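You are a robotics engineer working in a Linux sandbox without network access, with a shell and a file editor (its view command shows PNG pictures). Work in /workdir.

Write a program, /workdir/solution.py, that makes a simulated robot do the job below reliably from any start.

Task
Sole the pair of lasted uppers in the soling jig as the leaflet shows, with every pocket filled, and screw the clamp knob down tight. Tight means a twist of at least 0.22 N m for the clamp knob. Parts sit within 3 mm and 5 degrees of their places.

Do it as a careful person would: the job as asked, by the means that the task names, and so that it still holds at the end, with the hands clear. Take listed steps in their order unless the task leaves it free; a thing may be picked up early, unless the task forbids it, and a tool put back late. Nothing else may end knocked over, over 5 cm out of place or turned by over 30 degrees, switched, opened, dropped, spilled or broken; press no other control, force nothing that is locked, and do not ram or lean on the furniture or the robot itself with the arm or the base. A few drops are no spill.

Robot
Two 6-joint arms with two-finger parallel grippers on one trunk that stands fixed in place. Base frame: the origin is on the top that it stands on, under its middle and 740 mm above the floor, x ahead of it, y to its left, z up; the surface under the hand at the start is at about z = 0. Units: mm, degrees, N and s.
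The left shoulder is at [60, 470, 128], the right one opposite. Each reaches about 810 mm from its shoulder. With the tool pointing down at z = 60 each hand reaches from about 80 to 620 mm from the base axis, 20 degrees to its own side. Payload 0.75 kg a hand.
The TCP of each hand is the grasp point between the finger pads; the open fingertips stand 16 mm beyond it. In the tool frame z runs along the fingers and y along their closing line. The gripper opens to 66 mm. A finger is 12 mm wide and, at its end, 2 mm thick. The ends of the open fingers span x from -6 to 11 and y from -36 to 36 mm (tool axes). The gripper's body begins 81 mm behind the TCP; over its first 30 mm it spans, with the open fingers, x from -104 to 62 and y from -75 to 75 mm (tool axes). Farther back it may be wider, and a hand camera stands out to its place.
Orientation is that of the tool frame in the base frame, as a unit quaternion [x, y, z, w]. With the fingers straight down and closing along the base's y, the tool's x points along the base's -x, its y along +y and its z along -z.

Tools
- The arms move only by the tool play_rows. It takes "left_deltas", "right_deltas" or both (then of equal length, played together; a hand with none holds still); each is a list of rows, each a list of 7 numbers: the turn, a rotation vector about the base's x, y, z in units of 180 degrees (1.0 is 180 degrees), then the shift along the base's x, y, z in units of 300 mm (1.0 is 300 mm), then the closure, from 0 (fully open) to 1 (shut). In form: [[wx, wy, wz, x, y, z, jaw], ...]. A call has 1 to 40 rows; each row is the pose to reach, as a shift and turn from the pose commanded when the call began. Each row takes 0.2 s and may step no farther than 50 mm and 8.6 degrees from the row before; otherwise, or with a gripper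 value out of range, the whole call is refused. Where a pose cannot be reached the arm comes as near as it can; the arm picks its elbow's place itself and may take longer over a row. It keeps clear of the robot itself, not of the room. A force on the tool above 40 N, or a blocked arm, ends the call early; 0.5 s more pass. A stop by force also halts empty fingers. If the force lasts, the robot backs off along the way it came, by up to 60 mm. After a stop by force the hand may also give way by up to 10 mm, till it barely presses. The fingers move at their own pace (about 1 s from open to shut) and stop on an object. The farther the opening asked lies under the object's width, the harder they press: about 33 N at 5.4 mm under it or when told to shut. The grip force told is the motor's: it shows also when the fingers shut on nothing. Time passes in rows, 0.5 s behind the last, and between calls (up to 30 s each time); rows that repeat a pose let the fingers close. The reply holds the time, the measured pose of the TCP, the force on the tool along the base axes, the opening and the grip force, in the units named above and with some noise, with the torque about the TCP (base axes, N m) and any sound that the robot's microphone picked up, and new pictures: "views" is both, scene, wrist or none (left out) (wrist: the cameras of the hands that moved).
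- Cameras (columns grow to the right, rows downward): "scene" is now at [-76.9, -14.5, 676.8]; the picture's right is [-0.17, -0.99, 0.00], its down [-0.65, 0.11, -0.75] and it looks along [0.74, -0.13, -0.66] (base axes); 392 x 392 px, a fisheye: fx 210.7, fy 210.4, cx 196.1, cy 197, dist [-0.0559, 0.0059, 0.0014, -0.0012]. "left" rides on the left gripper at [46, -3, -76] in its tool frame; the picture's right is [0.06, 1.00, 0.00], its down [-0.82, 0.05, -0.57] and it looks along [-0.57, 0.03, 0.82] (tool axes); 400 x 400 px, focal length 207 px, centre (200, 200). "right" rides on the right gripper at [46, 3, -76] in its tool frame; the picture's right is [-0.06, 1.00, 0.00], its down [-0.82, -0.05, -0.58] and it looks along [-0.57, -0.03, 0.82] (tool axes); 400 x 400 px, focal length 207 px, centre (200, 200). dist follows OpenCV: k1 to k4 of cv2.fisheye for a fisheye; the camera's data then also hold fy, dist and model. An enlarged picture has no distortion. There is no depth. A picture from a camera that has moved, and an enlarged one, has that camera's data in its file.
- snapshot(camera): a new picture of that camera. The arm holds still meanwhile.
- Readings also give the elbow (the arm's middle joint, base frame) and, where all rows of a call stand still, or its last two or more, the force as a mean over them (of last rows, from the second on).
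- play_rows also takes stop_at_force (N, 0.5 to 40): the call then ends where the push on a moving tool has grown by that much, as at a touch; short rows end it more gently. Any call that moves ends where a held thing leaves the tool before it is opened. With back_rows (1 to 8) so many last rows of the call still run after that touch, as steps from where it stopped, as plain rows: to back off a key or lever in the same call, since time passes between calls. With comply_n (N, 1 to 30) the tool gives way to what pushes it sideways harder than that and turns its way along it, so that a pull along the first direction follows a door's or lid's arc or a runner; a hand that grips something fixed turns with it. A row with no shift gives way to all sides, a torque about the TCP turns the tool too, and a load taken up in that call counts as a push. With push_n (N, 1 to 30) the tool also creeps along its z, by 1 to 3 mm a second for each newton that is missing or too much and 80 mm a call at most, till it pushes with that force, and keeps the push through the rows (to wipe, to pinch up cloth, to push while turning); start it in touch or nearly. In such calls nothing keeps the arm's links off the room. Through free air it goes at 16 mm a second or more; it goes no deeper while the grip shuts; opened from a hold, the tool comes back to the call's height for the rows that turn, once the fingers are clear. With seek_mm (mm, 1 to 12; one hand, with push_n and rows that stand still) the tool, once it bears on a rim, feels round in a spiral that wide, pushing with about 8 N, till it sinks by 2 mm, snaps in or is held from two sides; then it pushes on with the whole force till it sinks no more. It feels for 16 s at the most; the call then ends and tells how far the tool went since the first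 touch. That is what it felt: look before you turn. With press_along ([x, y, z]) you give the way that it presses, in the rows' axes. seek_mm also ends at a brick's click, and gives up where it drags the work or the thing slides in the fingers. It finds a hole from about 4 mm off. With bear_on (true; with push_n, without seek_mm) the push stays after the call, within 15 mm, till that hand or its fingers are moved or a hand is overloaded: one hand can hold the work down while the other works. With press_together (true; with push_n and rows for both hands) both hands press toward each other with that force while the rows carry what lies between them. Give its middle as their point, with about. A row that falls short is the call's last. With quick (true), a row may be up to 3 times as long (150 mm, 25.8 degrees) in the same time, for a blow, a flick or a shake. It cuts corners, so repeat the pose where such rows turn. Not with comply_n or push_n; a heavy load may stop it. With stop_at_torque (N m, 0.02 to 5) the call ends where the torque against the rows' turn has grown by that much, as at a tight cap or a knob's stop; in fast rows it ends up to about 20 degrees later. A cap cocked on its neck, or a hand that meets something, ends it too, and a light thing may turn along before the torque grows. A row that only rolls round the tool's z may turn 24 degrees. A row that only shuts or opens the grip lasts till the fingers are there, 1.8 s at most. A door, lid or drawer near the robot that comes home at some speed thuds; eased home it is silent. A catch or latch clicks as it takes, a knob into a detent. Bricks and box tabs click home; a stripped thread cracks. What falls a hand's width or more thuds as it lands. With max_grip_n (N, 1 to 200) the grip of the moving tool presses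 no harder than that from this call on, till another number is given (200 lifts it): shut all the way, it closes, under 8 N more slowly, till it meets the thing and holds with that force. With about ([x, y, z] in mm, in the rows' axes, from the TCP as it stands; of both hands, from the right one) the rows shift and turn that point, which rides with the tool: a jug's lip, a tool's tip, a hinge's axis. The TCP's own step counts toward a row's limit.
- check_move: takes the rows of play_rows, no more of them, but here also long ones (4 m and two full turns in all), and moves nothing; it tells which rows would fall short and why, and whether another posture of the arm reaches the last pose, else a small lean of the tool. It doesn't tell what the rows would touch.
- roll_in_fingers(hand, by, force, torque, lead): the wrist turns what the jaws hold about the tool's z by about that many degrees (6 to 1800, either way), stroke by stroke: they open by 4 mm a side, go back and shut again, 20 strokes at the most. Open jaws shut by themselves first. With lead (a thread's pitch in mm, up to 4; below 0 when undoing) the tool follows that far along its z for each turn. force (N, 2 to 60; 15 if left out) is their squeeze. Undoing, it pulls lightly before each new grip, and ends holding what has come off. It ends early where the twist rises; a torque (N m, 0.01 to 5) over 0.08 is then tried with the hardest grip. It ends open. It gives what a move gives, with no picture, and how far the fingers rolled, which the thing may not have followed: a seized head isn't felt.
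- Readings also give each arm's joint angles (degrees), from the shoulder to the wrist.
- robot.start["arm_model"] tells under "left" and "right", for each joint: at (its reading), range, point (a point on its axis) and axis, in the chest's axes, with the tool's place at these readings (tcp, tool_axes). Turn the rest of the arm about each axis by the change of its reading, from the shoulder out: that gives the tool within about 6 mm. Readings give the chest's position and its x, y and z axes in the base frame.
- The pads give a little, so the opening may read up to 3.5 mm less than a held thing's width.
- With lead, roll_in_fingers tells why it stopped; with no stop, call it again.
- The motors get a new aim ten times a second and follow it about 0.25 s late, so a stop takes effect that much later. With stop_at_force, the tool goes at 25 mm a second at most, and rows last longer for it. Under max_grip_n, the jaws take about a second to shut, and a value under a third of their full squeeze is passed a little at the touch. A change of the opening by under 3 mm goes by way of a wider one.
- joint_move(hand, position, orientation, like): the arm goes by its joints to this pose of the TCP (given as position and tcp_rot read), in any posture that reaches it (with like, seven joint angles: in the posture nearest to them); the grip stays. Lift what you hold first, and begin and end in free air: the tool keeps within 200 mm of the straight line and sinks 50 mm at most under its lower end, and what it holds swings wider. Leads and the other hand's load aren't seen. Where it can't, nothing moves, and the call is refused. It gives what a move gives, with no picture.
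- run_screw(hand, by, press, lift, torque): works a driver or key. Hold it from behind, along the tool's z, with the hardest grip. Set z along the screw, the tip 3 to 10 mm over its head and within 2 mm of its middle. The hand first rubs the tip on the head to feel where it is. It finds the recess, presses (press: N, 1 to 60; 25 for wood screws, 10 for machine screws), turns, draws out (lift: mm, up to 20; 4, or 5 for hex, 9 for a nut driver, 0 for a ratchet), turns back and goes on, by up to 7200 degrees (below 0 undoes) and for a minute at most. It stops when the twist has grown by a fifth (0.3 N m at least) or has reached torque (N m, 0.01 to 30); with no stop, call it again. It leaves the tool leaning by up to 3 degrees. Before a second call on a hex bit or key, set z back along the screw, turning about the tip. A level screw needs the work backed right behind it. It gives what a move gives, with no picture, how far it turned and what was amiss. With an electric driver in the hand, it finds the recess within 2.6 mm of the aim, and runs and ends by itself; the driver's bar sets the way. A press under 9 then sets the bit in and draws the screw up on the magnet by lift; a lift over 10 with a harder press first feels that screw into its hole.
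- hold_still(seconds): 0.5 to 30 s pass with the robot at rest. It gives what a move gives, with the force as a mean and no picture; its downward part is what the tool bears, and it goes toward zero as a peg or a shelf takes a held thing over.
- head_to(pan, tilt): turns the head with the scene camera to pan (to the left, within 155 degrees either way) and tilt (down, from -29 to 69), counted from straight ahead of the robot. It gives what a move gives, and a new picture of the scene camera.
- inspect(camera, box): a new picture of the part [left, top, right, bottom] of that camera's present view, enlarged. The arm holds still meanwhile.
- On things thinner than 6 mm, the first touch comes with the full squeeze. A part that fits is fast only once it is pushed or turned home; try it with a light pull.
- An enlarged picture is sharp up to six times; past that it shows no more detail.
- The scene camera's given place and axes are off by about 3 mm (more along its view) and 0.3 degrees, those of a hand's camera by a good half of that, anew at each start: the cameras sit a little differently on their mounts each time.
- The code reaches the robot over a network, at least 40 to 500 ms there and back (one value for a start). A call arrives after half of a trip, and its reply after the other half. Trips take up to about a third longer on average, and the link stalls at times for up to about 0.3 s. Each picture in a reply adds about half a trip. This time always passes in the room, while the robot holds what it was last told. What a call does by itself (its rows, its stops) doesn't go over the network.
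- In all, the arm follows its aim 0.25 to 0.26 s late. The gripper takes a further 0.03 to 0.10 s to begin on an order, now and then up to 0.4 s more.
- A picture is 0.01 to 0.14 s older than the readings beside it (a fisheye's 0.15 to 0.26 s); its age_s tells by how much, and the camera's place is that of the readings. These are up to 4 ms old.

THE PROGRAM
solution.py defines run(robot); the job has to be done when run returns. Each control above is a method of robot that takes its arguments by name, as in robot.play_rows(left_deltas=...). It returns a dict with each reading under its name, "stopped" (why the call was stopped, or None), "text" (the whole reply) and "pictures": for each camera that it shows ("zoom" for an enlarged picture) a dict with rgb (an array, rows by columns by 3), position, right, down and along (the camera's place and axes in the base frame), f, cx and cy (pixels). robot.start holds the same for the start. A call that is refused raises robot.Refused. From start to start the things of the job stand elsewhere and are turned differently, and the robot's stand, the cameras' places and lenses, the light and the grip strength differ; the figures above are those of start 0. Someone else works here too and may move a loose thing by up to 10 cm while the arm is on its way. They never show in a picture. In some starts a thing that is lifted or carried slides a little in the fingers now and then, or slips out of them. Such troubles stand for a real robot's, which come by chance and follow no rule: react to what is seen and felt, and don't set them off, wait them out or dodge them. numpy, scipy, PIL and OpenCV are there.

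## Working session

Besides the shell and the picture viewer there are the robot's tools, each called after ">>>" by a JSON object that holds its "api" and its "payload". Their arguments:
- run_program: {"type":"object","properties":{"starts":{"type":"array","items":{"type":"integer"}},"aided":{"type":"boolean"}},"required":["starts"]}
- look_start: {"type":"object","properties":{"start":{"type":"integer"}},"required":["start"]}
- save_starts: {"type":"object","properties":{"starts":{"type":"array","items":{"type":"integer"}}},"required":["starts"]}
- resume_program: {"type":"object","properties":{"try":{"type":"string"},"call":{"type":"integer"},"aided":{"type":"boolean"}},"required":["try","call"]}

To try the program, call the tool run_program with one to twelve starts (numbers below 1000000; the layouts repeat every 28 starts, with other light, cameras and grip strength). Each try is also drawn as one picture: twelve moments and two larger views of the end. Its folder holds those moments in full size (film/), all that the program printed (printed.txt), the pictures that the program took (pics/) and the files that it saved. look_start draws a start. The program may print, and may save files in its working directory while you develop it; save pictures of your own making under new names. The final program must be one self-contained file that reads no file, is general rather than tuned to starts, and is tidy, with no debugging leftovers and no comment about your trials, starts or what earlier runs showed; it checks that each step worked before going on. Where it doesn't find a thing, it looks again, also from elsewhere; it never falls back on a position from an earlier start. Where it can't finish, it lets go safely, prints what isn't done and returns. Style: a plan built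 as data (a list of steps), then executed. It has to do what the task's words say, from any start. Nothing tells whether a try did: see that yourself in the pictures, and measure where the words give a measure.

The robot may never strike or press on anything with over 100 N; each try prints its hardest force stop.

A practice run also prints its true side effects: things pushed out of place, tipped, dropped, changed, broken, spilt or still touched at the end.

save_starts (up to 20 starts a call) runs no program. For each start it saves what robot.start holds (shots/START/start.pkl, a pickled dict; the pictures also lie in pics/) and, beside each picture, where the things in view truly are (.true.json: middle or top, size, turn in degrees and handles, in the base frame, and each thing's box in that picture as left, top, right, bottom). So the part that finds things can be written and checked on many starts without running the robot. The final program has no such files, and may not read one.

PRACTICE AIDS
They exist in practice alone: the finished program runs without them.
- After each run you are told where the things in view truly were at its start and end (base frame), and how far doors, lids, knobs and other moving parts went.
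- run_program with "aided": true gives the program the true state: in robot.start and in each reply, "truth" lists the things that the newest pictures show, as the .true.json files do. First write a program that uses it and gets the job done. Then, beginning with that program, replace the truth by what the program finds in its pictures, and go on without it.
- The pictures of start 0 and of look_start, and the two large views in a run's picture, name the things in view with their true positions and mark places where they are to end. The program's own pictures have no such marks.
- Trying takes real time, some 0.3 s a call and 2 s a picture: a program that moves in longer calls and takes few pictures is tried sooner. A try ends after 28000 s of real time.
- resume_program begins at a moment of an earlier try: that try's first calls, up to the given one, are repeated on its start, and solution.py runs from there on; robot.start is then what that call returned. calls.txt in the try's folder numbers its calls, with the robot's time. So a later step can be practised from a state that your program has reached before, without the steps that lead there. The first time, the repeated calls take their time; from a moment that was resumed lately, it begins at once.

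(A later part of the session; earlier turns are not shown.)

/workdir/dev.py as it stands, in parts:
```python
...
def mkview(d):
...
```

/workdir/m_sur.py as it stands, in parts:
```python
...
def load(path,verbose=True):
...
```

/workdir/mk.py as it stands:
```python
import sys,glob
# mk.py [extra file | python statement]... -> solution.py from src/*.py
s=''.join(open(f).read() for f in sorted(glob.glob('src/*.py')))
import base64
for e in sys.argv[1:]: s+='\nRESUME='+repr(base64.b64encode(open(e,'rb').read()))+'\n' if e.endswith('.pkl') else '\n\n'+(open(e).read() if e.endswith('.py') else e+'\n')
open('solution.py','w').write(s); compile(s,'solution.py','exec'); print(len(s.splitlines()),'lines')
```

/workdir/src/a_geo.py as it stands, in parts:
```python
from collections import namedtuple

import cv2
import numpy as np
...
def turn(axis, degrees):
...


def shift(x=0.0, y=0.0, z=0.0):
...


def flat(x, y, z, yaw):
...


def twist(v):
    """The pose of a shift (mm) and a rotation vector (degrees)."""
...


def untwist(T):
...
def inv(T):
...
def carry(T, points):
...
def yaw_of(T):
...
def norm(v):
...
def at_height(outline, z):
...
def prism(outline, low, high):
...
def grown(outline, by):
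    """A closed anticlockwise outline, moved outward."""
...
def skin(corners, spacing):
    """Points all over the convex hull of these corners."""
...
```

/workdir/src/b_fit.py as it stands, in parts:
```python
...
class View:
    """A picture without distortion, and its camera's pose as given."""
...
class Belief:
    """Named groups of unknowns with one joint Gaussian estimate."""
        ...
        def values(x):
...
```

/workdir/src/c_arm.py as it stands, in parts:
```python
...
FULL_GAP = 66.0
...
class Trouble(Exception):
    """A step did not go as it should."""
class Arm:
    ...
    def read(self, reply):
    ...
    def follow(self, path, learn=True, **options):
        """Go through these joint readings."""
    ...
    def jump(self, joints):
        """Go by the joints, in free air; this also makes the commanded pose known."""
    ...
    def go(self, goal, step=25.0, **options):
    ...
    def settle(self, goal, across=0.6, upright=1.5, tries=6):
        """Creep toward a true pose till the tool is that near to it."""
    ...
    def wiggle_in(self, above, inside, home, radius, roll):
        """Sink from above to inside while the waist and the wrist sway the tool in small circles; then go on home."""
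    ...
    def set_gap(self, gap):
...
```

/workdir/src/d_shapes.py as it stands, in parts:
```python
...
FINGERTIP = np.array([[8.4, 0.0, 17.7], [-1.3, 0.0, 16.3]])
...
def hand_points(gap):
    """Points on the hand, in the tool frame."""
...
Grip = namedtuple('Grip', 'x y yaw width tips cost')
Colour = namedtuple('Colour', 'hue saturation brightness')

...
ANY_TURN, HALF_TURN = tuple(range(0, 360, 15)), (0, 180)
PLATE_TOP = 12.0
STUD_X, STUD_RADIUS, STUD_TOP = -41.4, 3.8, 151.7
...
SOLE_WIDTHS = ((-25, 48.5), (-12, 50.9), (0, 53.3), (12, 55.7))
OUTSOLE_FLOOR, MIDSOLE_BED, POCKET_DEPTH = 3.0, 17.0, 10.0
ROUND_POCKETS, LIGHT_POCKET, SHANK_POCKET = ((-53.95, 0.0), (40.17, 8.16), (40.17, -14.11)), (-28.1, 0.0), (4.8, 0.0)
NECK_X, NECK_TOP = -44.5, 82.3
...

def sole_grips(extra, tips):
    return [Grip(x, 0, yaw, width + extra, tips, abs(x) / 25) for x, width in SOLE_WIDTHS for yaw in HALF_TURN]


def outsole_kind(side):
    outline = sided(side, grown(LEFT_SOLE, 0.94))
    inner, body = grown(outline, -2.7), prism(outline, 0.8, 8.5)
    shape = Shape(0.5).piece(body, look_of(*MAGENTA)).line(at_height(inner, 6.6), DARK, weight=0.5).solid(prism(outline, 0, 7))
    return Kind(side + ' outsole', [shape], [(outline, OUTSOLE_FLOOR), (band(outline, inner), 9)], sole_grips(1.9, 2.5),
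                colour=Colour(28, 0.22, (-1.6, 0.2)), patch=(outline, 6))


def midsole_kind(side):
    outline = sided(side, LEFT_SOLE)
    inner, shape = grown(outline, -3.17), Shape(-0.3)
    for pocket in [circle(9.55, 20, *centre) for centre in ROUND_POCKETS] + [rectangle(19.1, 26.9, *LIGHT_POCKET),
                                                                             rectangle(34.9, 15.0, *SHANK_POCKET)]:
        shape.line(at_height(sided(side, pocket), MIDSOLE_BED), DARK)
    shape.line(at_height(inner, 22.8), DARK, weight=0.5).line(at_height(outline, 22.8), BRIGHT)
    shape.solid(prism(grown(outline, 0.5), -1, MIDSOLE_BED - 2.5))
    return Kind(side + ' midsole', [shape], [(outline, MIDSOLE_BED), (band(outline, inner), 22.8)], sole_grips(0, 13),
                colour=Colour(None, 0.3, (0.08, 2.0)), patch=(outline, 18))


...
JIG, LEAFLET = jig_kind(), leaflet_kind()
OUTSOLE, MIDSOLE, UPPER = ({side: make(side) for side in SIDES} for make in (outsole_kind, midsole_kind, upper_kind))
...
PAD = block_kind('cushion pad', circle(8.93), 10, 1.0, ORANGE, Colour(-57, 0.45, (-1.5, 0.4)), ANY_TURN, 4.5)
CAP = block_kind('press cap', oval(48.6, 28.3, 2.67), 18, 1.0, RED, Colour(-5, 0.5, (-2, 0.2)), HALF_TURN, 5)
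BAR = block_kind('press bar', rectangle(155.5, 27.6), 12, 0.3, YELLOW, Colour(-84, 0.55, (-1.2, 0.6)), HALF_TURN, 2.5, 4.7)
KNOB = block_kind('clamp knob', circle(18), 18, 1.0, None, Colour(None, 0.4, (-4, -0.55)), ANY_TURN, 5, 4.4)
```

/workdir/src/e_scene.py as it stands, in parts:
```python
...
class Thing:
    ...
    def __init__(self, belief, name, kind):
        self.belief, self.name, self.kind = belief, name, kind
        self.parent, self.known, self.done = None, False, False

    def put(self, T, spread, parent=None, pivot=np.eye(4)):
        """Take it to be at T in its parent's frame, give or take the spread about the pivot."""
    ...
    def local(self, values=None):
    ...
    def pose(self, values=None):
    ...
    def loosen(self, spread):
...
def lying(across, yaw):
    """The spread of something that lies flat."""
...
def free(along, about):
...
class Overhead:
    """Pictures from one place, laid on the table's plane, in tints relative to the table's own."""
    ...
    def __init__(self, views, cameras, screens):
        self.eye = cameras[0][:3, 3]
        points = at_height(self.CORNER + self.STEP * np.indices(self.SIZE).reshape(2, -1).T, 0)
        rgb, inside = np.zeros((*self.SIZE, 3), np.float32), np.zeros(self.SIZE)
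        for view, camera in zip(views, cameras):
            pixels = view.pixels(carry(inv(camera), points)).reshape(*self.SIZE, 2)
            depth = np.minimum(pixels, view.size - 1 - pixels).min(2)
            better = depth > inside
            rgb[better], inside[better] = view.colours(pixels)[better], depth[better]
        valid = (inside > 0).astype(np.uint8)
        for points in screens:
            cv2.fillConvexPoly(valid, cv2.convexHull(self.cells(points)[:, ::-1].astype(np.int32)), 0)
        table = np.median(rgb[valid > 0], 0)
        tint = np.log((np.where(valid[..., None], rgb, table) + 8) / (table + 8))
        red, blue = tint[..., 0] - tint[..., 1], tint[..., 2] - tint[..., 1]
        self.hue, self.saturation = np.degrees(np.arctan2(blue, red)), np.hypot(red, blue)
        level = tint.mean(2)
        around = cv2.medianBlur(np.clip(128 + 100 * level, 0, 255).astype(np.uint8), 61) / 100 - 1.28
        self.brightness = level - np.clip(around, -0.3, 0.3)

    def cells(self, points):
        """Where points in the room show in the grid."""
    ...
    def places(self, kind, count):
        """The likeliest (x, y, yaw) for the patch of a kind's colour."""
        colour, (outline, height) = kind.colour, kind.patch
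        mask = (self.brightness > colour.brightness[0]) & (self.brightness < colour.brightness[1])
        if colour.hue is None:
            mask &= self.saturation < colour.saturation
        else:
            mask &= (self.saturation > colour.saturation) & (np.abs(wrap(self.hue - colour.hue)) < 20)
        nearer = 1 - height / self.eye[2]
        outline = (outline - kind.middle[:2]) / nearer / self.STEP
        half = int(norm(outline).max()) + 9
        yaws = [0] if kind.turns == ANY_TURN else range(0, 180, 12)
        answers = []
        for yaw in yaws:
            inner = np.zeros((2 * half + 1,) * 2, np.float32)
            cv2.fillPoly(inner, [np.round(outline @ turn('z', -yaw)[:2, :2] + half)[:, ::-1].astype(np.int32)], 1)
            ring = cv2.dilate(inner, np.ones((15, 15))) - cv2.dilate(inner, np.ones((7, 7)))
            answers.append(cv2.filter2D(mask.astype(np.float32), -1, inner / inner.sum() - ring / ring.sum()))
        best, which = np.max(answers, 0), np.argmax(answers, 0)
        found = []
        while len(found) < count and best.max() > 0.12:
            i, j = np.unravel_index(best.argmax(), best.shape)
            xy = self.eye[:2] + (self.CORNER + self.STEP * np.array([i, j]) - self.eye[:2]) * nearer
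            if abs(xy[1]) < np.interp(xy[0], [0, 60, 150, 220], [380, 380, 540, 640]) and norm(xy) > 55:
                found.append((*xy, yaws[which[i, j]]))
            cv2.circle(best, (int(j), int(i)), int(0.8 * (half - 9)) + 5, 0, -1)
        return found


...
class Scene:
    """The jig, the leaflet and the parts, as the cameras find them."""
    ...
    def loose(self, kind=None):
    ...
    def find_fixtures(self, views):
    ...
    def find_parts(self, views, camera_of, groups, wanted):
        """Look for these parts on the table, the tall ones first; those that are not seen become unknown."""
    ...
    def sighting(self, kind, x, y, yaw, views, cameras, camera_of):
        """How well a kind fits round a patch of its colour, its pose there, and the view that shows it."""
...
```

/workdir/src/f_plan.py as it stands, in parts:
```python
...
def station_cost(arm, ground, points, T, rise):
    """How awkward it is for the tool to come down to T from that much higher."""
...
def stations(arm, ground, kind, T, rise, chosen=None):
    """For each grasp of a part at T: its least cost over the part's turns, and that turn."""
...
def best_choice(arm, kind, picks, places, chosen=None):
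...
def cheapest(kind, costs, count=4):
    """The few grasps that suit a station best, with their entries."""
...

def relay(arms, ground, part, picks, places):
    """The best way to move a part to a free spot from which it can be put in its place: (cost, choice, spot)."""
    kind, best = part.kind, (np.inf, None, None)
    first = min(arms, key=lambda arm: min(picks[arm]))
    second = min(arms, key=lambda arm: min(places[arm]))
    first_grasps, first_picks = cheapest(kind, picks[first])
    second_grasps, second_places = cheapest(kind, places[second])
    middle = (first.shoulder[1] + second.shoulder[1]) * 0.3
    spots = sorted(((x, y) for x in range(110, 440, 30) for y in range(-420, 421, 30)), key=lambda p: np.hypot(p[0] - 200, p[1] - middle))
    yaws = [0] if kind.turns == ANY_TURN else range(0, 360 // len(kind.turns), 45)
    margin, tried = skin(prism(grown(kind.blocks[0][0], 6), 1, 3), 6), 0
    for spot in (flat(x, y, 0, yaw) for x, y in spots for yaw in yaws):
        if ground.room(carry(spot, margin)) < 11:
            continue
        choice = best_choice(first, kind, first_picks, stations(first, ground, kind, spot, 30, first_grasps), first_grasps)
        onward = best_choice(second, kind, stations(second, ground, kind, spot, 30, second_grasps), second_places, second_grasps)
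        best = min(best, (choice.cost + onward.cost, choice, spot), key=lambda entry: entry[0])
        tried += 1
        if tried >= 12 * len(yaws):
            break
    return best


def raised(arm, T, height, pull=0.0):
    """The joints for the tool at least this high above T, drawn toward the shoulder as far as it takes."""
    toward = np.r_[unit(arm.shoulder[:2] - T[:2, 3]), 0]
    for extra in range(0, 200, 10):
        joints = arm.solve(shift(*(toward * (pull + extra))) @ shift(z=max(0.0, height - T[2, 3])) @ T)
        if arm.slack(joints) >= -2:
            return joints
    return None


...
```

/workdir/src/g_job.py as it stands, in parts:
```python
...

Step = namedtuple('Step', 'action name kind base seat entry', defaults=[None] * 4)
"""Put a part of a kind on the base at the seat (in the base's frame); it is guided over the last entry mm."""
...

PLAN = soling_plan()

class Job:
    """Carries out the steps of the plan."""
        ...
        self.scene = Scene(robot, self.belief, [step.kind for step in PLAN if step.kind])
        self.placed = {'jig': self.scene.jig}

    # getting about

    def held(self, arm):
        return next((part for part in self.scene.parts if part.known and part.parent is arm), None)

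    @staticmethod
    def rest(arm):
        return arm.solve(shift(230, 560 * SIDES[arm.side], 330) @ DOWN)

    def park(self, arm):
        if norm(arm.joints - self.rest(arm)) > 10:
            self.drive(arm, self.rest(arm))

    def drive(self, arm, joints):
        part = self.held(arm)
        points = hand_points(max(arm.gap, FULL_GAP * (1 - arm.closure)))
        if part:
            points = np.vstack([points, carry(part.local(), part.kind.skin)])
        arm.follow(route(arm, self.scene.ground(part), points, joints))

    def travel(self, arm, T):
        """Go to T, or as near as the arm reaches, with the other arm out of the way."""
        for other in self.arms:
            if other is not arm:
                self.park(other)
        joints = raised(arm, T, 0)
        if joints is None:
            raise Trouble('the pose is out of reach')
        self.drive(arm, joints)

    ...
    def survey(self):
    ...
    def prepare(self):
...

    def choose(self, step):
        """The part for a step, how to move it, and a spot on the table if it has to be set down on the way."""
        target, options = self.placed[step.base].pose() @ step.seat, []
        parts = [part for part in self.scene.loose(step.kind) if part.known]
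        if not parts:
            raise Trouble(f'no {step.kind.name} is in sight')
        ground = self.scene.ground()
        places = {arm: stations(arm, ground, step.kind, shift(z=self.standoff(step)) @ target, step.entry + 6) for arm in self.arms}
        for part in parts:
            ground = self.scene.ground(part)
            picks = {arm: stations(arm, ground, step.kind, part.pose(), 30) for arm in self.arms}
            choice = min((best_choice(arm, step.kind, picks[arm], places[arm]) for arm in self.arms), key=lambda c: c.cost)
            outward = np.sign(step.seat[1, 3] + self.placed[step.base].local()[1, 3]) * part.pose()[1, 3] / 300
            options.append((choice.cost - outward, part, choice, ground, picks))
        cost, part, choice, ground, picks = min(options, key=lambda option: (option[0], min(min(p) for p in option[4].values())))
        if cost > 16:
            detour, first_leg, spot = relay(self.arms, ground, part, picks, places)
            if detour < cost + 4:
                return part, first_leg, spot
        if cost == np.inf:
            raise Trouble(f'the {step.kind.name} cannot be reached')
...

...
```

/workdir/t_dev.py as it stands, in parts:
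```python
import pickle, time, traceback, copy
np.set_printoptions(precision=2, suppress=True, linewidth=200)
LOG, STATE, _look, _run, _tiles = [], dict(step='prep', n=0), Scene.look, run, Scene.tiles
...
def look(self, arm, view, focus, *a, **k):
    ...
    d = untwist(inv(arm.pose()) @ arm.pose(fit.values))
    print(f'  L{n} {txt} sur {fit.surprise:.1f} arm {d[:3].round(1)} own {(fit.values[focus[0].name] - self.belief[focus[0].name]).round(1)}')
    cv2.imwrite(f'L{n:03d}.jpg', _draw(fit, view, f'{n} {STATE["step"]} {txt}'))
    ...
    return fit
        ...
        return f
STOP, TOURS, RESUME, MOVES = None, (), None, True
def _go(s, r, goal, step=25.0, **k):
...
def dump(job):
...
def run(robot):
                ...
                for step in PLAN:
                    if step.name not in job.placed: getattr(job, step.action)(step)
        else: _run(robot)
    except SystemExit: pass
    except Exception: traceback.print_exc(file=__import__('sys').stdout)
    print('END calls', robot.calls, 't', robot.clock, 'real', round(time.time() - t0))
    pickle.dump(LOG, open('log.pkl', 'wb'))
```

View /tmp/m.png

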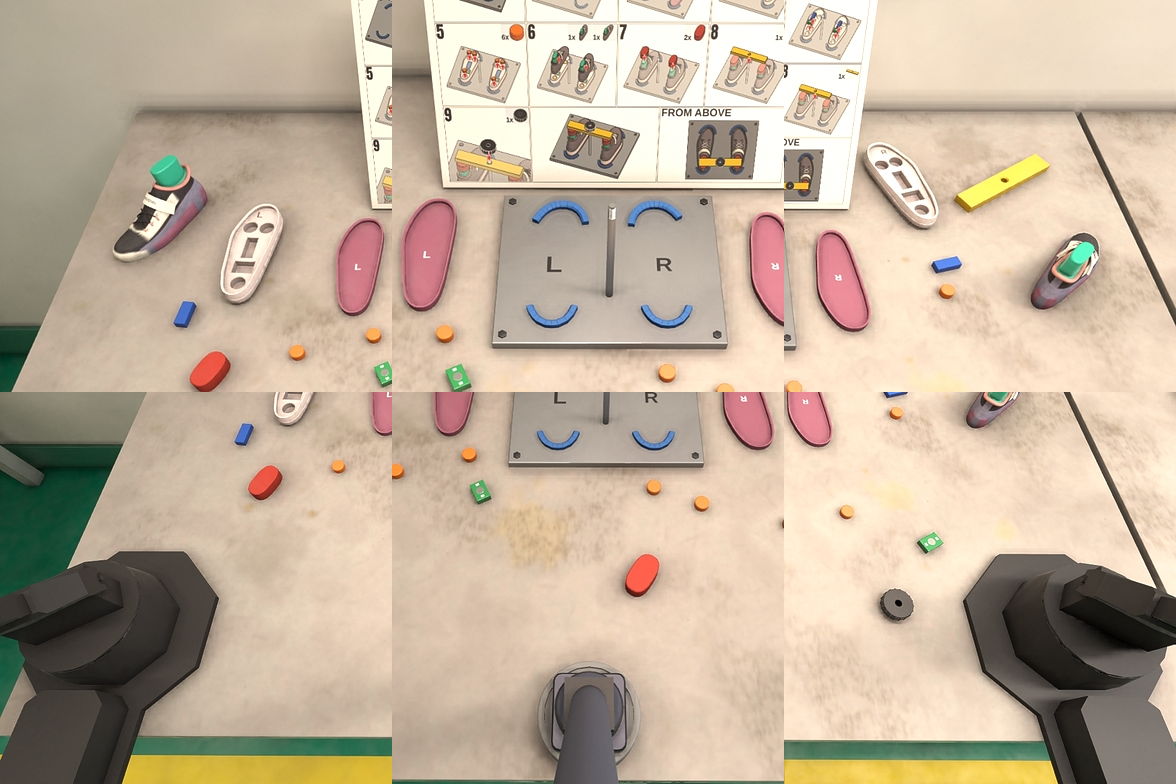

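```bash
cd /workdir && cat > /tmp/o.py <<'E'
exec(open('dev.py').read())
def tiles(path):
    d=pickle.load(open(path,'rb'))
    if isinstance(d,dict): return [View(p) for p in d['pics']]
    return [mkview(t) for t in [l for l in d if l['n']==-1][0]['tiles']]
ims=[]
for path in ['runs/016_start5/log.pkl','runs/012_start3/log.pkl','runs/012_start14/log.pkl']:
    V=tiles(path); o=Overhead(V,[v.given for v in V],[])
    b=o.brightness.astype(np.float32)
    m1=((b>0.08)&(o.saturation<0.3))
    g=cv2.GaussianBlur(b,(0,0),0.8); e=np.hypot(*np.gradient(g))
    m2=(cv2.dilate(e,np.ones((5,5)))>0.04)&(o.saturation<0.3)&(cv2.dilate(b,np.ones((7,7)))>0.02)
    ims.append(np.hstack([np.clip(128+300*b,0,255)[::-1,::-1],255*m1[::-1,::-1],255*m2[::-1,::-1]]).astype(np.uint8)[40:330])
cv2.imwrite('/tmp/m.png',cv2.resize(np.vstack(ims),None,fx=.8,fy=.8,interpolation=cv2.INTER_AREA))
E
python /tmp/o.py
```

```text
(no output)
```

View /tmp/m.png

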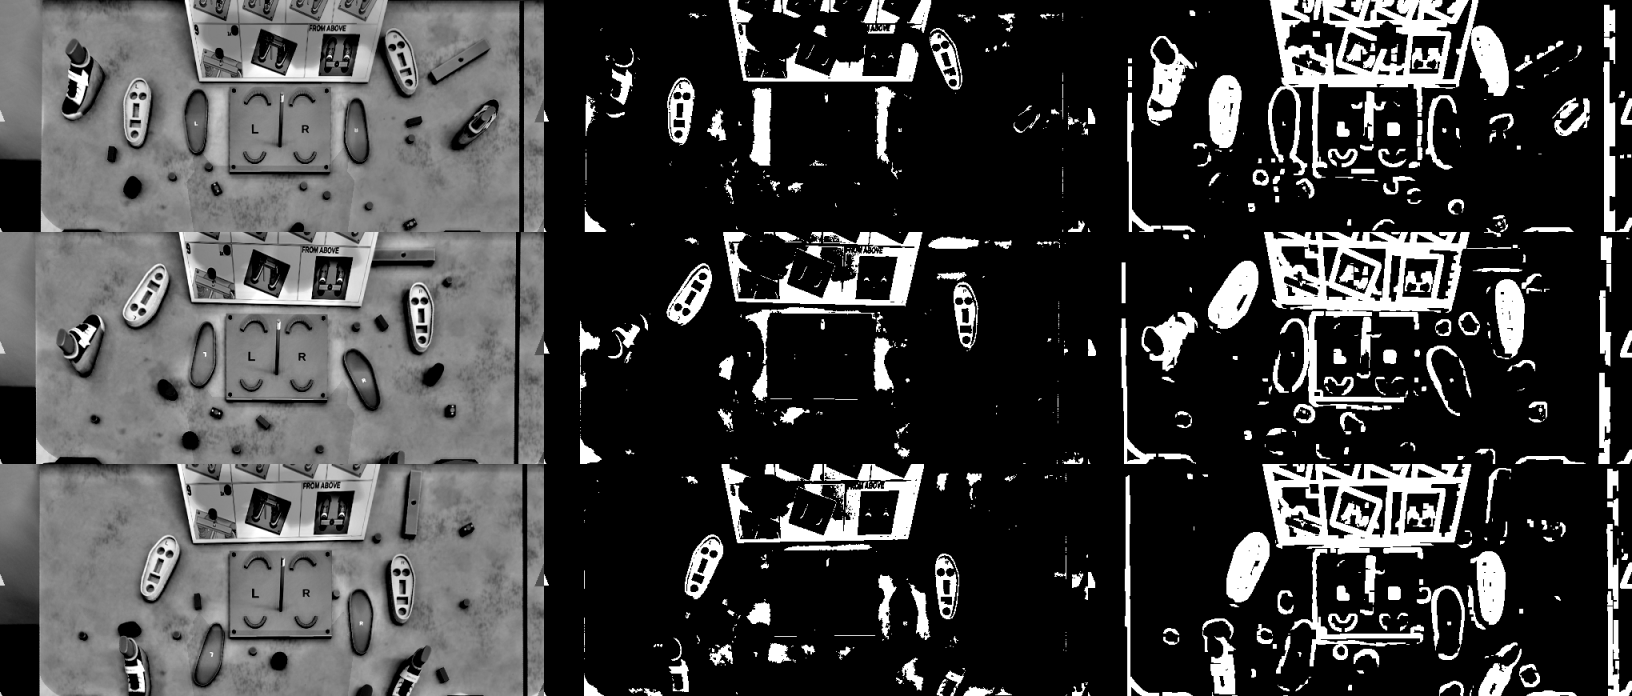

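```bash
cd /workdir && python - <<'E'
p='src/d_shapes.py'; s=open(p).read()
s=s.replace("Colour = namedtuple('Colour', 'hue saturation brightness')","Colour = namedtuple('Colour', 'hue saturation brightness relief', defaults=[0])")
s=s.replace("colour=Colour(None, 0.3, (0.08, 2.0))","colour=Colour(None, 0.3, (-0.9, 2.0), 0.04)")
s=s.replace('''def sole_grips(extra, tips):
    return [Grip(x, 0, yaw, width + extra, tips, abs(x) / 25) for x, width in SOLE_WIDTHS for yaw in HALF_TURN]
''','''def sole_grips(extra, tips, rim, floor):
    """Across the whole sole or, where there is no room beside it, on its rim."""
    across = [Grip(x, 0, yaw, width + extra, tips, abs(x) / 25) for x, width in SOLE_WIDTHS for yaw in HALF_TURN]
    edge = (dict(SOLE_WIDTHS)[0] + extra - rim) / 2
    return across + [Grip(0, sign * edge, yaw + 5.5 * sign, rim, floor + 0.8, 9) for sign in (-1, 1) for yaw in HALF_TURN]
''')
s=s.replace("sole_grips(1.9, 2.5)","sole_grips(1.9, 2.5, 2.7, OUTSOLE_FLOOR)").replace("sole_grips(0, 13)","sole_grips(0, 13, 3.2, MIDSOLE_BED)")
open(p,'w').write(s)
p='src/e_scene.py'; s=open(p).read()
s=s.replace('''        self.brightness = level - np.clip(around, -0.3, 0.3)
''','''        self.brightness = level - np.clip(around, -0.3, 0.3)
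        self.relief = cv2.dilate(np.hypot(*np.gradient(cv2.GaussianBlur(level, (0, 0), 0.8))), np.ones((5, 5)))
''')
s=s.replace("mask = (self.brightness > colour.brightness[0]) & (self.brightness < colour.brightness[1])","mask = (self.brightness > colour.brightness[0]) & (self.brightness < colour.brightness[1]) & (self.relief >= colour.relief)")
open(p,'w').write(s)
E
cat > m_sur.py <<'E'
exec(open('dev.py').read())
KINDS=[s.kind for s in PLAN if s.kind]
def tiles(path,k=0):
    d=pickle.load(open(path,'rb'))
    if isinstance(d,dict): return [View(p) for p in d['pics']]
    return [mkview(t) for t in [l for l in d if l['n']==-1][k]['tiles']]
def load(path,verbose=True):
    V=tiles(path)
    sc=Scene(None,Belief(),KINDS); t0=time.time(); sc.find_fixtures(V); t1=time.time()
    log=[]; old=sc.sighting
    def sight(kind,*a):
        r=old(kind,*a); log.append((kind.name,r[0],r[1])); return r
    sc.sighting=sight
    sc.find_parts(V,sc.head_camera,['head'],sc.parts); t2=time.time()
    if verbose:
        out=[]
        for p in sc.parts:
            if not p.known: continue
            T=p.pose(); s=max(l[1] for l in log if l[0]==p.kind.name and norm(l[2][:2,3]-T[:2,3])<14); out.append(s)
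        rej=[(n[-13:],round(float(s),2),*T[:2,3].astype(int).tolist()) for n,s,T in log if s>0.6 and not any(p.known and p.kind.name==n and norm(p.pose()[:2,3]-T[:2,3])<10 for p in sc.parts)]
        print(path[5:-8],'t',round(t2-t0),'missing',[p.name for p in sc.parts if not p.known],np.array(out[:4]+out[14:16]),round(min(out),2),'rej',rej)
    return sc
if __name__=='__main__':
    for f in sys.argv[1:]: load(f)
E
(python m_sur.py runs/016_start*/log.pkl runs/012_start{3,10}/log.pkl > /tmp/a.txt &  python m_sur.py runs/012_start{11,13,14,17}/log.pkl runs/014_start5/log.pkl >/tmp/b.txt; wait); cat /tmp/a.txt /tmp/b.txt
```

```text
016_start0 t 19 missing ['right midsole 3'] [0.76 0.8  0.84 0.95 0.9  0.98] 0.76 rej [('d right upper', 0.66, 307, 299), ('left midsole', 0.64, 377, -256)]
016_start17 t 17 missing ['left midsole 2', 'right midsole 3'] [0.79 0.67 0.95 0.93 0.97 0.95] 0.67 rej [('d right upper', 0.66, 574, 417), ('d right upper', 0.68, 574, 417)]
016_start5 t 19 missing ['right midsole 3'] [0.84 0.8  0.62 0.88 0.77 0.97] 0.62 rej [('d right upper', 0.69, 500, 466)]
012_start3 t 17 missing ['left midsole 2', 'right midsole 3'] [0.77 0.78 0.96 0.92 0.99 0.97] 0.77 rej [('ed left upper', 0.84, 448, 452), ('ed left upper', 0.61, 93, -285), ('d right upper', 0.69, 448, 451)]
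012_start10 t 16 missing ['right midsole 3'] [0.84 0.78 0.61 0.94 0.84 0.98] 0.61 rej [('ed left upper', 0.65, 271, -491), ('d right upper', 0.66, 400, 447), ('left outsole', 0.69, 290, -211)]
012_start11 t 18 missing ['left midsole 2', 'right midsole 3'] [0.66 0.74 0.95 0.94 1.   0.89] 0.66 rej [('ed left upper', 0.64, 459, -518), ('d right upper', 0.69, 285, 230)]
012_start13 t 19 missing ['left midsole 2'] [0.75 0.75 0.63 0.92 0.9  0.98] 0.63 rej [('ed left upper', 0.66, 483, -458), ('d right upper', 0.67, 615, 375)]
012_start14 t 17 missing ['left midsole 2', 'right midsole 3'] [0.74 0.74 0.98 0.89 0.98 0.86] 0.74 rej [('ed left upper', 0.65, 176, -326), ('d right upper', 0.64, 196, 330)]
012_start17 t 18 missing ['left midsole 2', 'right midsole 3'] [0.78 0.64 0.93 0.92 0.96 0.95] 0.64 rej [('d right upper', 0.63, 574, 417), ('d right upper', 0.64, 574, 417)]
014_start5 t 15 missing ['right midsole 3'] [0.85 0.76 0.62 0.89 0.76 0.97] 0.62 rej [('d right upper', 0.72, 500, 466)]
```

```bash
cd /workdir && cat > /tmp/o.py <<'E'
exec(open('m_sur.py').read().split("if __name__")[0])
V=tiles('runs/016_start5/log.pkl'); sc=Scene(None,Belief(),KINDS); sc.find_fixtures(V)
cams=[v.given for v in V]
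screens=[carry(sc.leaflet.pose(),LEAFLET.shapes[0].points)]
o=Overhead(V,cams,screens); k=MIDSOLE['right']
for x,y,yaw in o.places(k,6):
    s,T,v=sc.sighting(k,x,y,yaw,V,cams,sc.head_camera); print(round(x),round(y),yaw,round(s,2),T[:2,3],yaw_of(T))
print(k.middle, k.colour)
E
python /tmp/o.py
```

```text
487 475 156 0.22 [501.67 469.02] 154.92623308182633
421 315 156 0.27 [432.58 332.8 ] 159.77691887288154
546 -329 0 0.35 [ 553.59 -321.1 ] -173.77836841654522
299 -78 84 0.12 [298.91 -63.85] 81.55709765567154
412 -494 132 0.22 [ 425.08 -505.43] 134.36599100962255
303 35 84 0.11 [303.46  23.03] -97.7937607374786
[0.1  0.95 0.  ] Colour(hue=None, saturation=0.3, brightness=(-0.9, 2.0), relief=0.04)
```

```bash
cd /workdir && cat >> /tmp/o.py <<'E'
m=(o.relief>=0.04); a=(o.saturation<0.3); b=o.brightness>-0.9
print(o.relief.dtype,o.relief.shape)
cv2.imwrite('/tmp/m.png',(255*np.hstack([m,m&a&b])).astype(np.uint8)[::-1,::-1])
E
python /tmp/o.py | tail -1
```

```text
float32 (440, 680)
```

View /tmp/m.png

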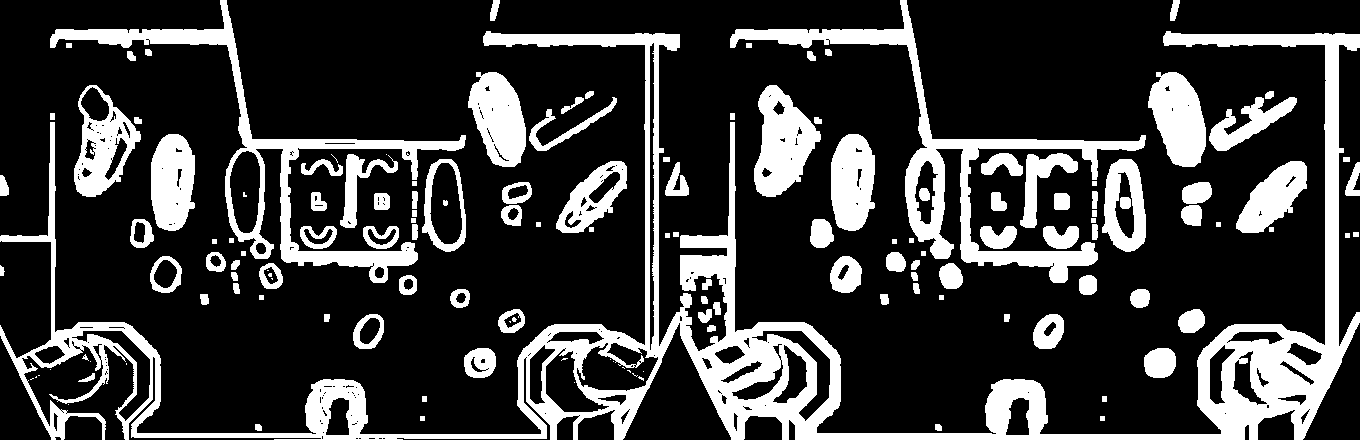

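```bash
cd /workdir && python - <<'E'
p='src/e_scene.py'; s=open(p).read()
s=s.replace('''        self.relief = cv2.dilate(np.hypot(*np.gradient(cv2.GaussianBlur(level, (0, 0), 0.8))), np.ones((5, 5)))
''','''        slope = np.hypot(*np.gradient(cv2.GaussianBlur(level, (0, 0), 0.8)))
        self.relief = cv2.erode(cv2.dilate(slope, np.ones((7, 7))), np.ones((13, 13)))
''')
open(p,'w').write(s)
E
python /tmp/o.py | head -6
(python m_sur.py runs/016_start*/log.pkl runs/012_start{3,10}/log.pkl > /tmp/a.txt &  python m_sur.py runs/012_start{11,13,14,17}/log.pkl runs/014_start5/log.pkl >/tmp/b.txt; wait); cat /tmp/a.txt /tmp/b.txt
```

```text
559 -313 12 0.84 [ 567.42 -318.63] 17.246774043303432
439 325 0 0.57 [444.31 330.25] -3.916167175632302
501 465 168 0.21 [501.5  466.03] -15.878216107450166
412 -496 132 0.22 [ 425.22 -505.49] 134.4198979677127
367 327 0 0.22 [387.53 332.36] 179.49508205499507
573 453 168 0.16 [573.18 462.68] -22.711299968942505
016_start0 t 16 missing [] [0.76 0.8  0.84 0.9  0.88 0.9 ] 0.76 rej [('d right upper', 0.66, 307, 299), ('left midsole', 0.64, 377, -256)]
016_start17 t 16 missing [] [0.79 0.67 0.89 0.92 0.86 0.79] 0.67 rej [('d right upper', 0.66, 574, 417), ('d right upper', 0.68, 574, 417), ('left midsole', 0.65, 337, -220), ('right midsole', 0.64, 320, 319)]
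016_start5 t 16 missing [] [0.84 0.8  0.82 0.85 0.86 0.77] 0.7 rej [('d right upper', 0.69, 500, 466), ('left midsole', 0.63, 570, -318)]
012_start3 t 15 missing [] [0.77 0.78 0.8  0.9  0.84 0.87] 0.77 rej [('ed left upper', 0.84, 448, 452), ('ed left upper', 0.61, 93, -285), ('d right upper', 0.69, 448, 451), ('left midsole', 0.65, 507, -369)]
012_start10 t 15 missing [] [0.84 0.78 0.88 0.85 0.88 0.84] 0.7 rej [('ed left upper', 0.65, 271, -491), ('d right upper', 0.66, 400, 447), ('left outsole', 0.69, 290, -211), ('left midsole', 0.61, 552, -368), ('right midsole', 0.63, 260, 305)]
012_start11 t 16 missing [] [0.66 0.74 0.86 0.9  0.88 0.9 ] 0.66 rej [('ed left upper', 0.64, 459, -518), ('d right upper', 0.69, 285, 230), ('left midsole', 0.63, 352, -341), ('right midsole', 0.64, 491, 204)]
012_start13 t 15 missing [] [0.75 0.75 0.86 0.89 0.82 0.9 ] 0.75 rej [('ed left upper', 0.66, 483, -458), ('d right upper', 0.67, 615, 375), ('left midsole', 0.64, 429, -289), ('right midsole', 0.63, 146, 328)]
012_start14 t 15 missing [] [0.74 0.74 0.8  0.89 0.84 0.9 ] 0.74 rej [('ed left upper', 0.65, 176, -326), ('d right upper', 0.64, 196, 330), ('left midsole', 0.63, 409, -316)]
012_start17 t 15 missing [] [0.78 0.64 0.9  0.92 0.83 0.78] 0.64 rej [('d right upper', 0.63, 574, 417), ('d right upper', 0.64, 574, 417), ('left midsole', 0.64, 336, -220), ('right midsole', 0.65, 320, 319)]
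014_start5 t 16 missing [] [0.85 0.76 0.81 0.87 0.86 0.76] 0.68 rej [('d right upper', 0.72, 500, 466), ('left midsole', 0.61, 570, -318)]
```

```bash
cd /workdir && python - <<'E'
p='src/f_plan.py'; s=open(p).read()
a=s.index('def relay('); b=s.index('def raised(')
s=s[:a]+'''def free_spots(ground, kind, near):
    """Some poses near a point at which a part can lie on the table with room all round."""
    grid = sorted(((x, y) for x in range(110, 440, 30) for y in range(-420, 421, 30)), key=lambda p: norm(np.subtract(p, near)))
    yaws = [0] if kind.turns == ANY_TURN else range(0, 360 // len(kind.turns), 45)
    margin = skin(prism(grown(kind.blocks[0][0], 6), 1, 3), 6)
    spots = (flat(x, y, 0, yaw) for x, y in grid for yaw in yaws)
    return list(islice((spot for spot in spots if ground.room(carry(spot, margin)) >= 11), 12 * len(yaws)))


def relay(arms, ground, part, picks, places):
    """The best way to move a part to a free spot from which it can be put in its place: (cost, choice, spot)."""
    kind, best = part.kind, (np.inf, None, None)
    first = min(arms, key=lambda arm: min(picks[arm]))
    second = min(arms, key=lambda arm: min(places[arm]))
    first_grasps, first_picks = cheapest(kind, picks[first])
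    second_grasps, second_places = cheapest(kind, places[second])
    for spot in free_spots(ground, kind, (200, (first.shoulder[1] + second.shoulder[1]) * 0.3)):
        choice = best_choice(first, kind, first_picks, stations(first, ground, kind, spot, 30, first_grasps), first_grasps)
        onward = best_choice(second, kind, stations(second, ground, kind, spot, 30, second_grasps), second_places, second_grasps)
        best = min(best, (choice.cost + onward.cost, choice, spot), key=lambda entry: entry[0])
    return best


'''+s[b:]
open(p,'w').write(s)
p='src/a_geo.py'; s=open(p).read()
s=s.replace("from collections import namedtuple\n","from collections import namedtuple\nfrom itertools import islice\n")
open(p,'w').write(s)

p='src/g_job.py'; s=open(p).read()
a=s.index('Step = namedtuple'); b=s.index('PLAN = soling_plan()')
s=s[:a]+'''Step = namedtuple('Step', 'action name side kind base seat entry', defaults=[None] * 5)
"""Put a part of a kind on the base at the seat (in the base's frame); it is guided over the last entry mm."""


def soling_plan():
    def pocket(side, centre):
        return shift(centre[0], centre[1] * SIDES[side], MIDSOLE_BED - POCKET_DEPTH)

    def place(side, name, *details):
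        return Step('place', f'{side} {name}', side, *details)

    steps = [place(side, 'outsole', OUTSOLE[side], 'jig', shift(2.4, 62 * sign, PLATE_TOP), 6) for side, sign in SIDES.items()]
    steps += [place(side, 'midsole', MIDSOLE[side], f'{side} outsole', shift(z=OUTSOLE_FLOOR), 6) for side in SIDES]
    steps += [place(side, kind.name, kind, f'{side} midsole', pocket(side, centre), POCKET_DEPTH)
              for kind, centre in ((SHANK, SHANK_POCKET), (LIGHT, LIGHT_POCKET)) for side in SIDES]
    steps += [place(side, f'{where} pad', PAD, f'{side} midsole', pocket(side, centre), POCKET_DEPTH)
              for side in SIDES for where, centre in zip(('heel', 'outer', 'inner'), ROUND_POCKETS)]
    steps += [place(side, 'upper', UPPER[side], f'{side} midsole', shift(z=MIDSOLE_BED), 6) for side in SIDES]
    steps += [place(side, 'cap', CAP, f'{side} upper', shift(NECK_X, 0, NECK_TOP - 10), 10) for side in SIDES]
    steps += [Step('place', 'press bar', None, BAR, 'jig', flat(STUD_X, 0, 122, 90), STUD_TOP - 122)]
    steps += [Step('place', 'clamp knob', None, KNOB, 'jig', shift(STUD_X, 0, STUD_TOP - 2), 2)]
    return steps


'''+s[b:]
a=s.index('    def choose('); 
s=s[:a]+'''    def candidates(self, step):
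        """The loose parts that suit a step; each side keeps to those that lie farthest out on it."""
        parts = [part for part in self.scene.loose(step.kind) if part.known]
        if not parts:
            raise Trouble(f'no {step.kind.name} is in sight')
        count = sum(other.kind is step.kind and other.side == step.side and other.name not in self.placed for other in PLAN)
        return sorted(parts, key=lambda part: -SIDES.get(step.side, 0) * part.pose()[1, 3])[:count]

    def choose(self, step):
        """The part for a step, how to move it, and a spot on the table if it has to be set down on the way."""
        target, ground, options = self.placed[step.base].pose() @ step.seat, self.scene.ground(), []
        places = {arm: stations(arm, ground, step.kind, shift(z=self.standoff(step)) @ target, step.entry + 6) for arm in self.arms}
        for part in self.candidates(step):
            ground = self.scene.ground(part)
            picks = {arm: stations(arm, ground, step.kind, part.pose(), 30) for arm in self.arms}
            choice = min((best_choice(arm, step.kind, picks[arm], places[arm]) for arm in self.arms), key=lambda c: c.cost)
            options.append((choice.cost, min(map(min, picks.values())), part, choice, ground, picks))
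        cost, _, part, choice, ground, picks = min(options, key=lambda option: option[:2])
        if cost > 16:
            detour, first_leg, spot = relay(self.arms, ground, part, picks, places)
            if detour < cost + 4:
                return part, first_leg, spot
        if cost == np.inf:
            raise Trouble(f'the {step.kind.name} cannot be reached')
        return part, choice, None

    @staticmethod
    def standoff(step):
        """How far above its seat a part is let go: the fingertips cannot follow it into a pocket."""
        return step.entry - step.kind.grips[0].tips + 0.6 if step.entry == step.kind.height else 0.0

    def pick(self, part, choice):
        arm, grasp = choice.arm, choice.grasp

        def goal(height=0.0):
            return shift(z=height) @ part.pose() @ turn('z', choice.pick_turn) @ grasp.tool

        room = self.scene.ground(part).room(carry(goal(), hand_points(grasp.width + 5)))
        arm.closure = max(0.0, 1 - (grasp.width + 5 + np.clip(room - 1, 0, 7)) / FULL_GAP)
        above = part.kind.height - part.kind.grips[0].tips + 7
        self.travel(arm, goal(above + 60))
        part.loosen(lying(3, 3))
        self.observe(arm, [part], search=20)
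        arm.go(goal(above))
        part.loosen(lying(1, 1))
        self.observe(arm, [part])
        arm.settle(goal(above), 1.5, 4, 2)
        arm.go(goal(), 4)
        arm.settle(goal(), 2.5, 1.2, 2)
        found = inv(arm.pose()) @ part.pose() @ turn('z', choice.pick_turn)
        arm.set_gap(0)
        if not grasp.width - 4.5 < arm.gap < grasp.width + 2.5:
            raise Trouble(f'the fingers did not close on the {part.kind.name}')
        pivot = grasp.tool @ shift(*FINGERTIP.mean(0))
        miss = untwist(inv(pivot) @ grasp.tool @ found @ pivot) * [1, 0, 1, 0.5, 1, 0]
        part.put(inv(grasp.tool) @ pivot @ twist(miss) @ inv(pivot), [1.2, 0.7, 1.2, 1.5, 2, 2], arm, pivot)
        part.width = grasp.width
        arm.go(shift(z=25) @ arm.pose(), 8)

    def lay_down(self, part, spot):
        """Set a held part on the table, and let go."""
        arm = part.parent
        goal = spot @ inv(part.local())
        self.travel(arm, shift(z=30) @ goal)
        arm.go(shift(z=-4) @ goal, 4, learn=False)
        arm.set_gap(part.width + 9)
        part.put(spot, lying(2, 2))
        self.rise(arm, 45)

    def insert(self, part, choice, step):
        """Set a held part on its seat, and let go."""
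        arm, base, entry, standoff = choice.arm, self.placed[step.base], step.entry, self.standoff(step)
        seat = step.seat @ turn('z', choice.place_turn)

        def goal(height):
            return shift(z=height) @ base.pose() @ seat @ inv(part.local())

        def observe(close=False):
            part.loosen(free(0.5, 0.7))
            self.observe(arm, [part, base], close)

        self.travel(arm, goal(entry + 30))
        if base is not self.scene.jig:
            base.loosen(lying(0.3, 0.3))
        observe()
        for attempt in range(4):
            arm.go(goal(entry + 5), 8)
            observe(part.kind.turns != (0,))
            inside = max(entry - 6, standoff - 3)
            arm.wiggle_in(goal(entry + 2), goal(inside), goal(min(inside, standoff) - 3.5), 2.0 + 0.5 * attempt, 0.8)
            observe(part.kind.turns != (0,))
            miss = inv(base.pose() @ seat) @ part.pose()
            proud = carry(miss, at_height(part.kind.blocks[0][0], 0))[:, 2].max() - standoff
            print('   miss', untwist(miss).round(1), 'proud', round(proud, 1), arm.force)
            if proud < 3.6 or attempt == 2:
                break
        else:
            raise Trouble(f'the {part.kind.name} does not go into its place')
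        arm.set_gap(part.width + 5)
        part.put(seat, [0.5, 0.5, 2, 2, 2, 1.5], base)
        self.rise(arm, 45)
        self.observe(arm, [part], least=0.0)
        print('   rests', self.belief[part.name].round(1))
        part.put(part.before @ twist(self.belief[part.name] * [1, 1, 0, 0, 0, 1]), [0.4, 0.4, 0.2, 0.1, 0.1, 0.3], base)

    def place(self, step):
        part, choice, spot = self.choose(step)
        if spot is not None:
            self.pick(part, choice)
            self.lay_down(part, spot @ turn('z', choice.place_turn))
            part, choice, _ = self.choose(step)
        self.pick(part, choice)
        self.insert(part, choice, step)
        part.done, self.placed[step.name] = True, part

    # when something goes wrong

    def empty_hand(self, arm):
        """Get a hand empty and up in free air, from whatever state."""
        part = self.held(arm)
        if part and arm.gap < part.width - 5:
            part.known, part = False, None
        if not part and arm.closure > 0.95:
            arm.set_gap(arm.gap + 8)
        if arm.pose()[2, 3] < 200 or not arm.synced:
            self.rise(arm, 45)
        if part:
            ground, points = self.scene.ground(part), hand_points(part.width + 9)
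            spots = [spot @ turn('z', t) for spot in free_spots(ground, part.kind, (220, 0.5 * arm.shoulder[1])) for t in part.kind.turns]
            self.lay_down(part, min(spots, key=lambda spot: station_cost(arm, ground, points, spot @ inv(part.local()), 30)))

    def clear_hands(self):
        for arm in self.arms:
            self.empty_hand(arm)
        for arm in self.arms:
            self.park(arm)

    def carry_out(self, step):
        """Do a step; after a mishap, take stock and begin it again."""
        for attempt in range(6):
            try:
                if attempt:
                    self.clear_hands()
                    self.survey()
                getattr(self, step.action)(step)
                return True
            except (Trouble, self.robot.Refused) as trouble:
                print(f'{step.name}: {trouble}')
        return False


def run(robot):
    job = Job(robot)
    job.prepare()
    for number, step in enumerate(PLAN):
        if not job.carry_out(step):
            print('Not done:', ', '.join(step.name for step in PLAN[number:]))
            break
    job.clear_hands()
'''
s=s.replace('''    def travel(self, arm, T):''','''    @staticmethod
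    def rise(arm, height):
        """Go straight up; after a stop, this also makes the commanded pose known again."""
        T = arm.pose()
        stages = [raised(arm, T, T[2, 3] + height * share) for share in np.linspace(0.2, 1, 5)]
        arm.follow([joints for joints in stages if joints is not None] or [arm.joints], learn=arm.synced)
        if not arm.synced:
            arm.jump(arm.joints)

    def travel(self, arm, T):''')
open(p,'w').write(s)
p='src/e_scene.py'; s=open(p).read()
s=s.replace("self.parent, self.known, self.done = None, False, False","self.parent, self.known, self.done, self.width = None, False, False, 0.0")
open(p,'w').write(s)
p='t_dev.py'; s=open(p).read()
s=s.replace("if step.name not in job.placed: getattr(job, step.action)(step)","if step.name not in job.placed and not job.carry_out(step): break\n                job.clear_hands()")
s=s.replace("""    print(f'  L{n} {txt} sur""","""    if VERBOSE: print(f'  L{n} {txt} sur""").replace("STOP, TOURS, RESUME, MOVES = None, (), None, True","STOP, TOURS, RESUME, MOVES, VERBOSE = None, (), None, False, True")
# keep the tool's reply short: the log goes to a file, only a summary is printed
s=s.replace("import pickle, time, traceback, copy\n","""import pickle, time, traceback, copy, builtins
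_OUT = []
def print(*a, **k):
    _OUT.append(' '.join(map(str, a)))
""")
s=s.replace("traceback.print_exc(file=__import__('sys').stdout)","print('CRASH', traceback.format_exc())")
s=s.replace("    pickle.dump(LOG, open('log.pkl', 'wb'))","""    pickle.dump(LOG, open('log.pkl', 'wb')); open('out.txt', 'w').write('\\n'.join(_OUT) + '\\n')
    builtins.print('\\n'.join(l[-300:] for l in _OUT if not l.startswith((' ', '==')))[-700:])""")
open(p,'w').write(s)
E
python mk.py t_dev.py "TOURS=('right midsole','right inner pad','right upper','right cap','press bar')"
```

```text
1645 lines
```

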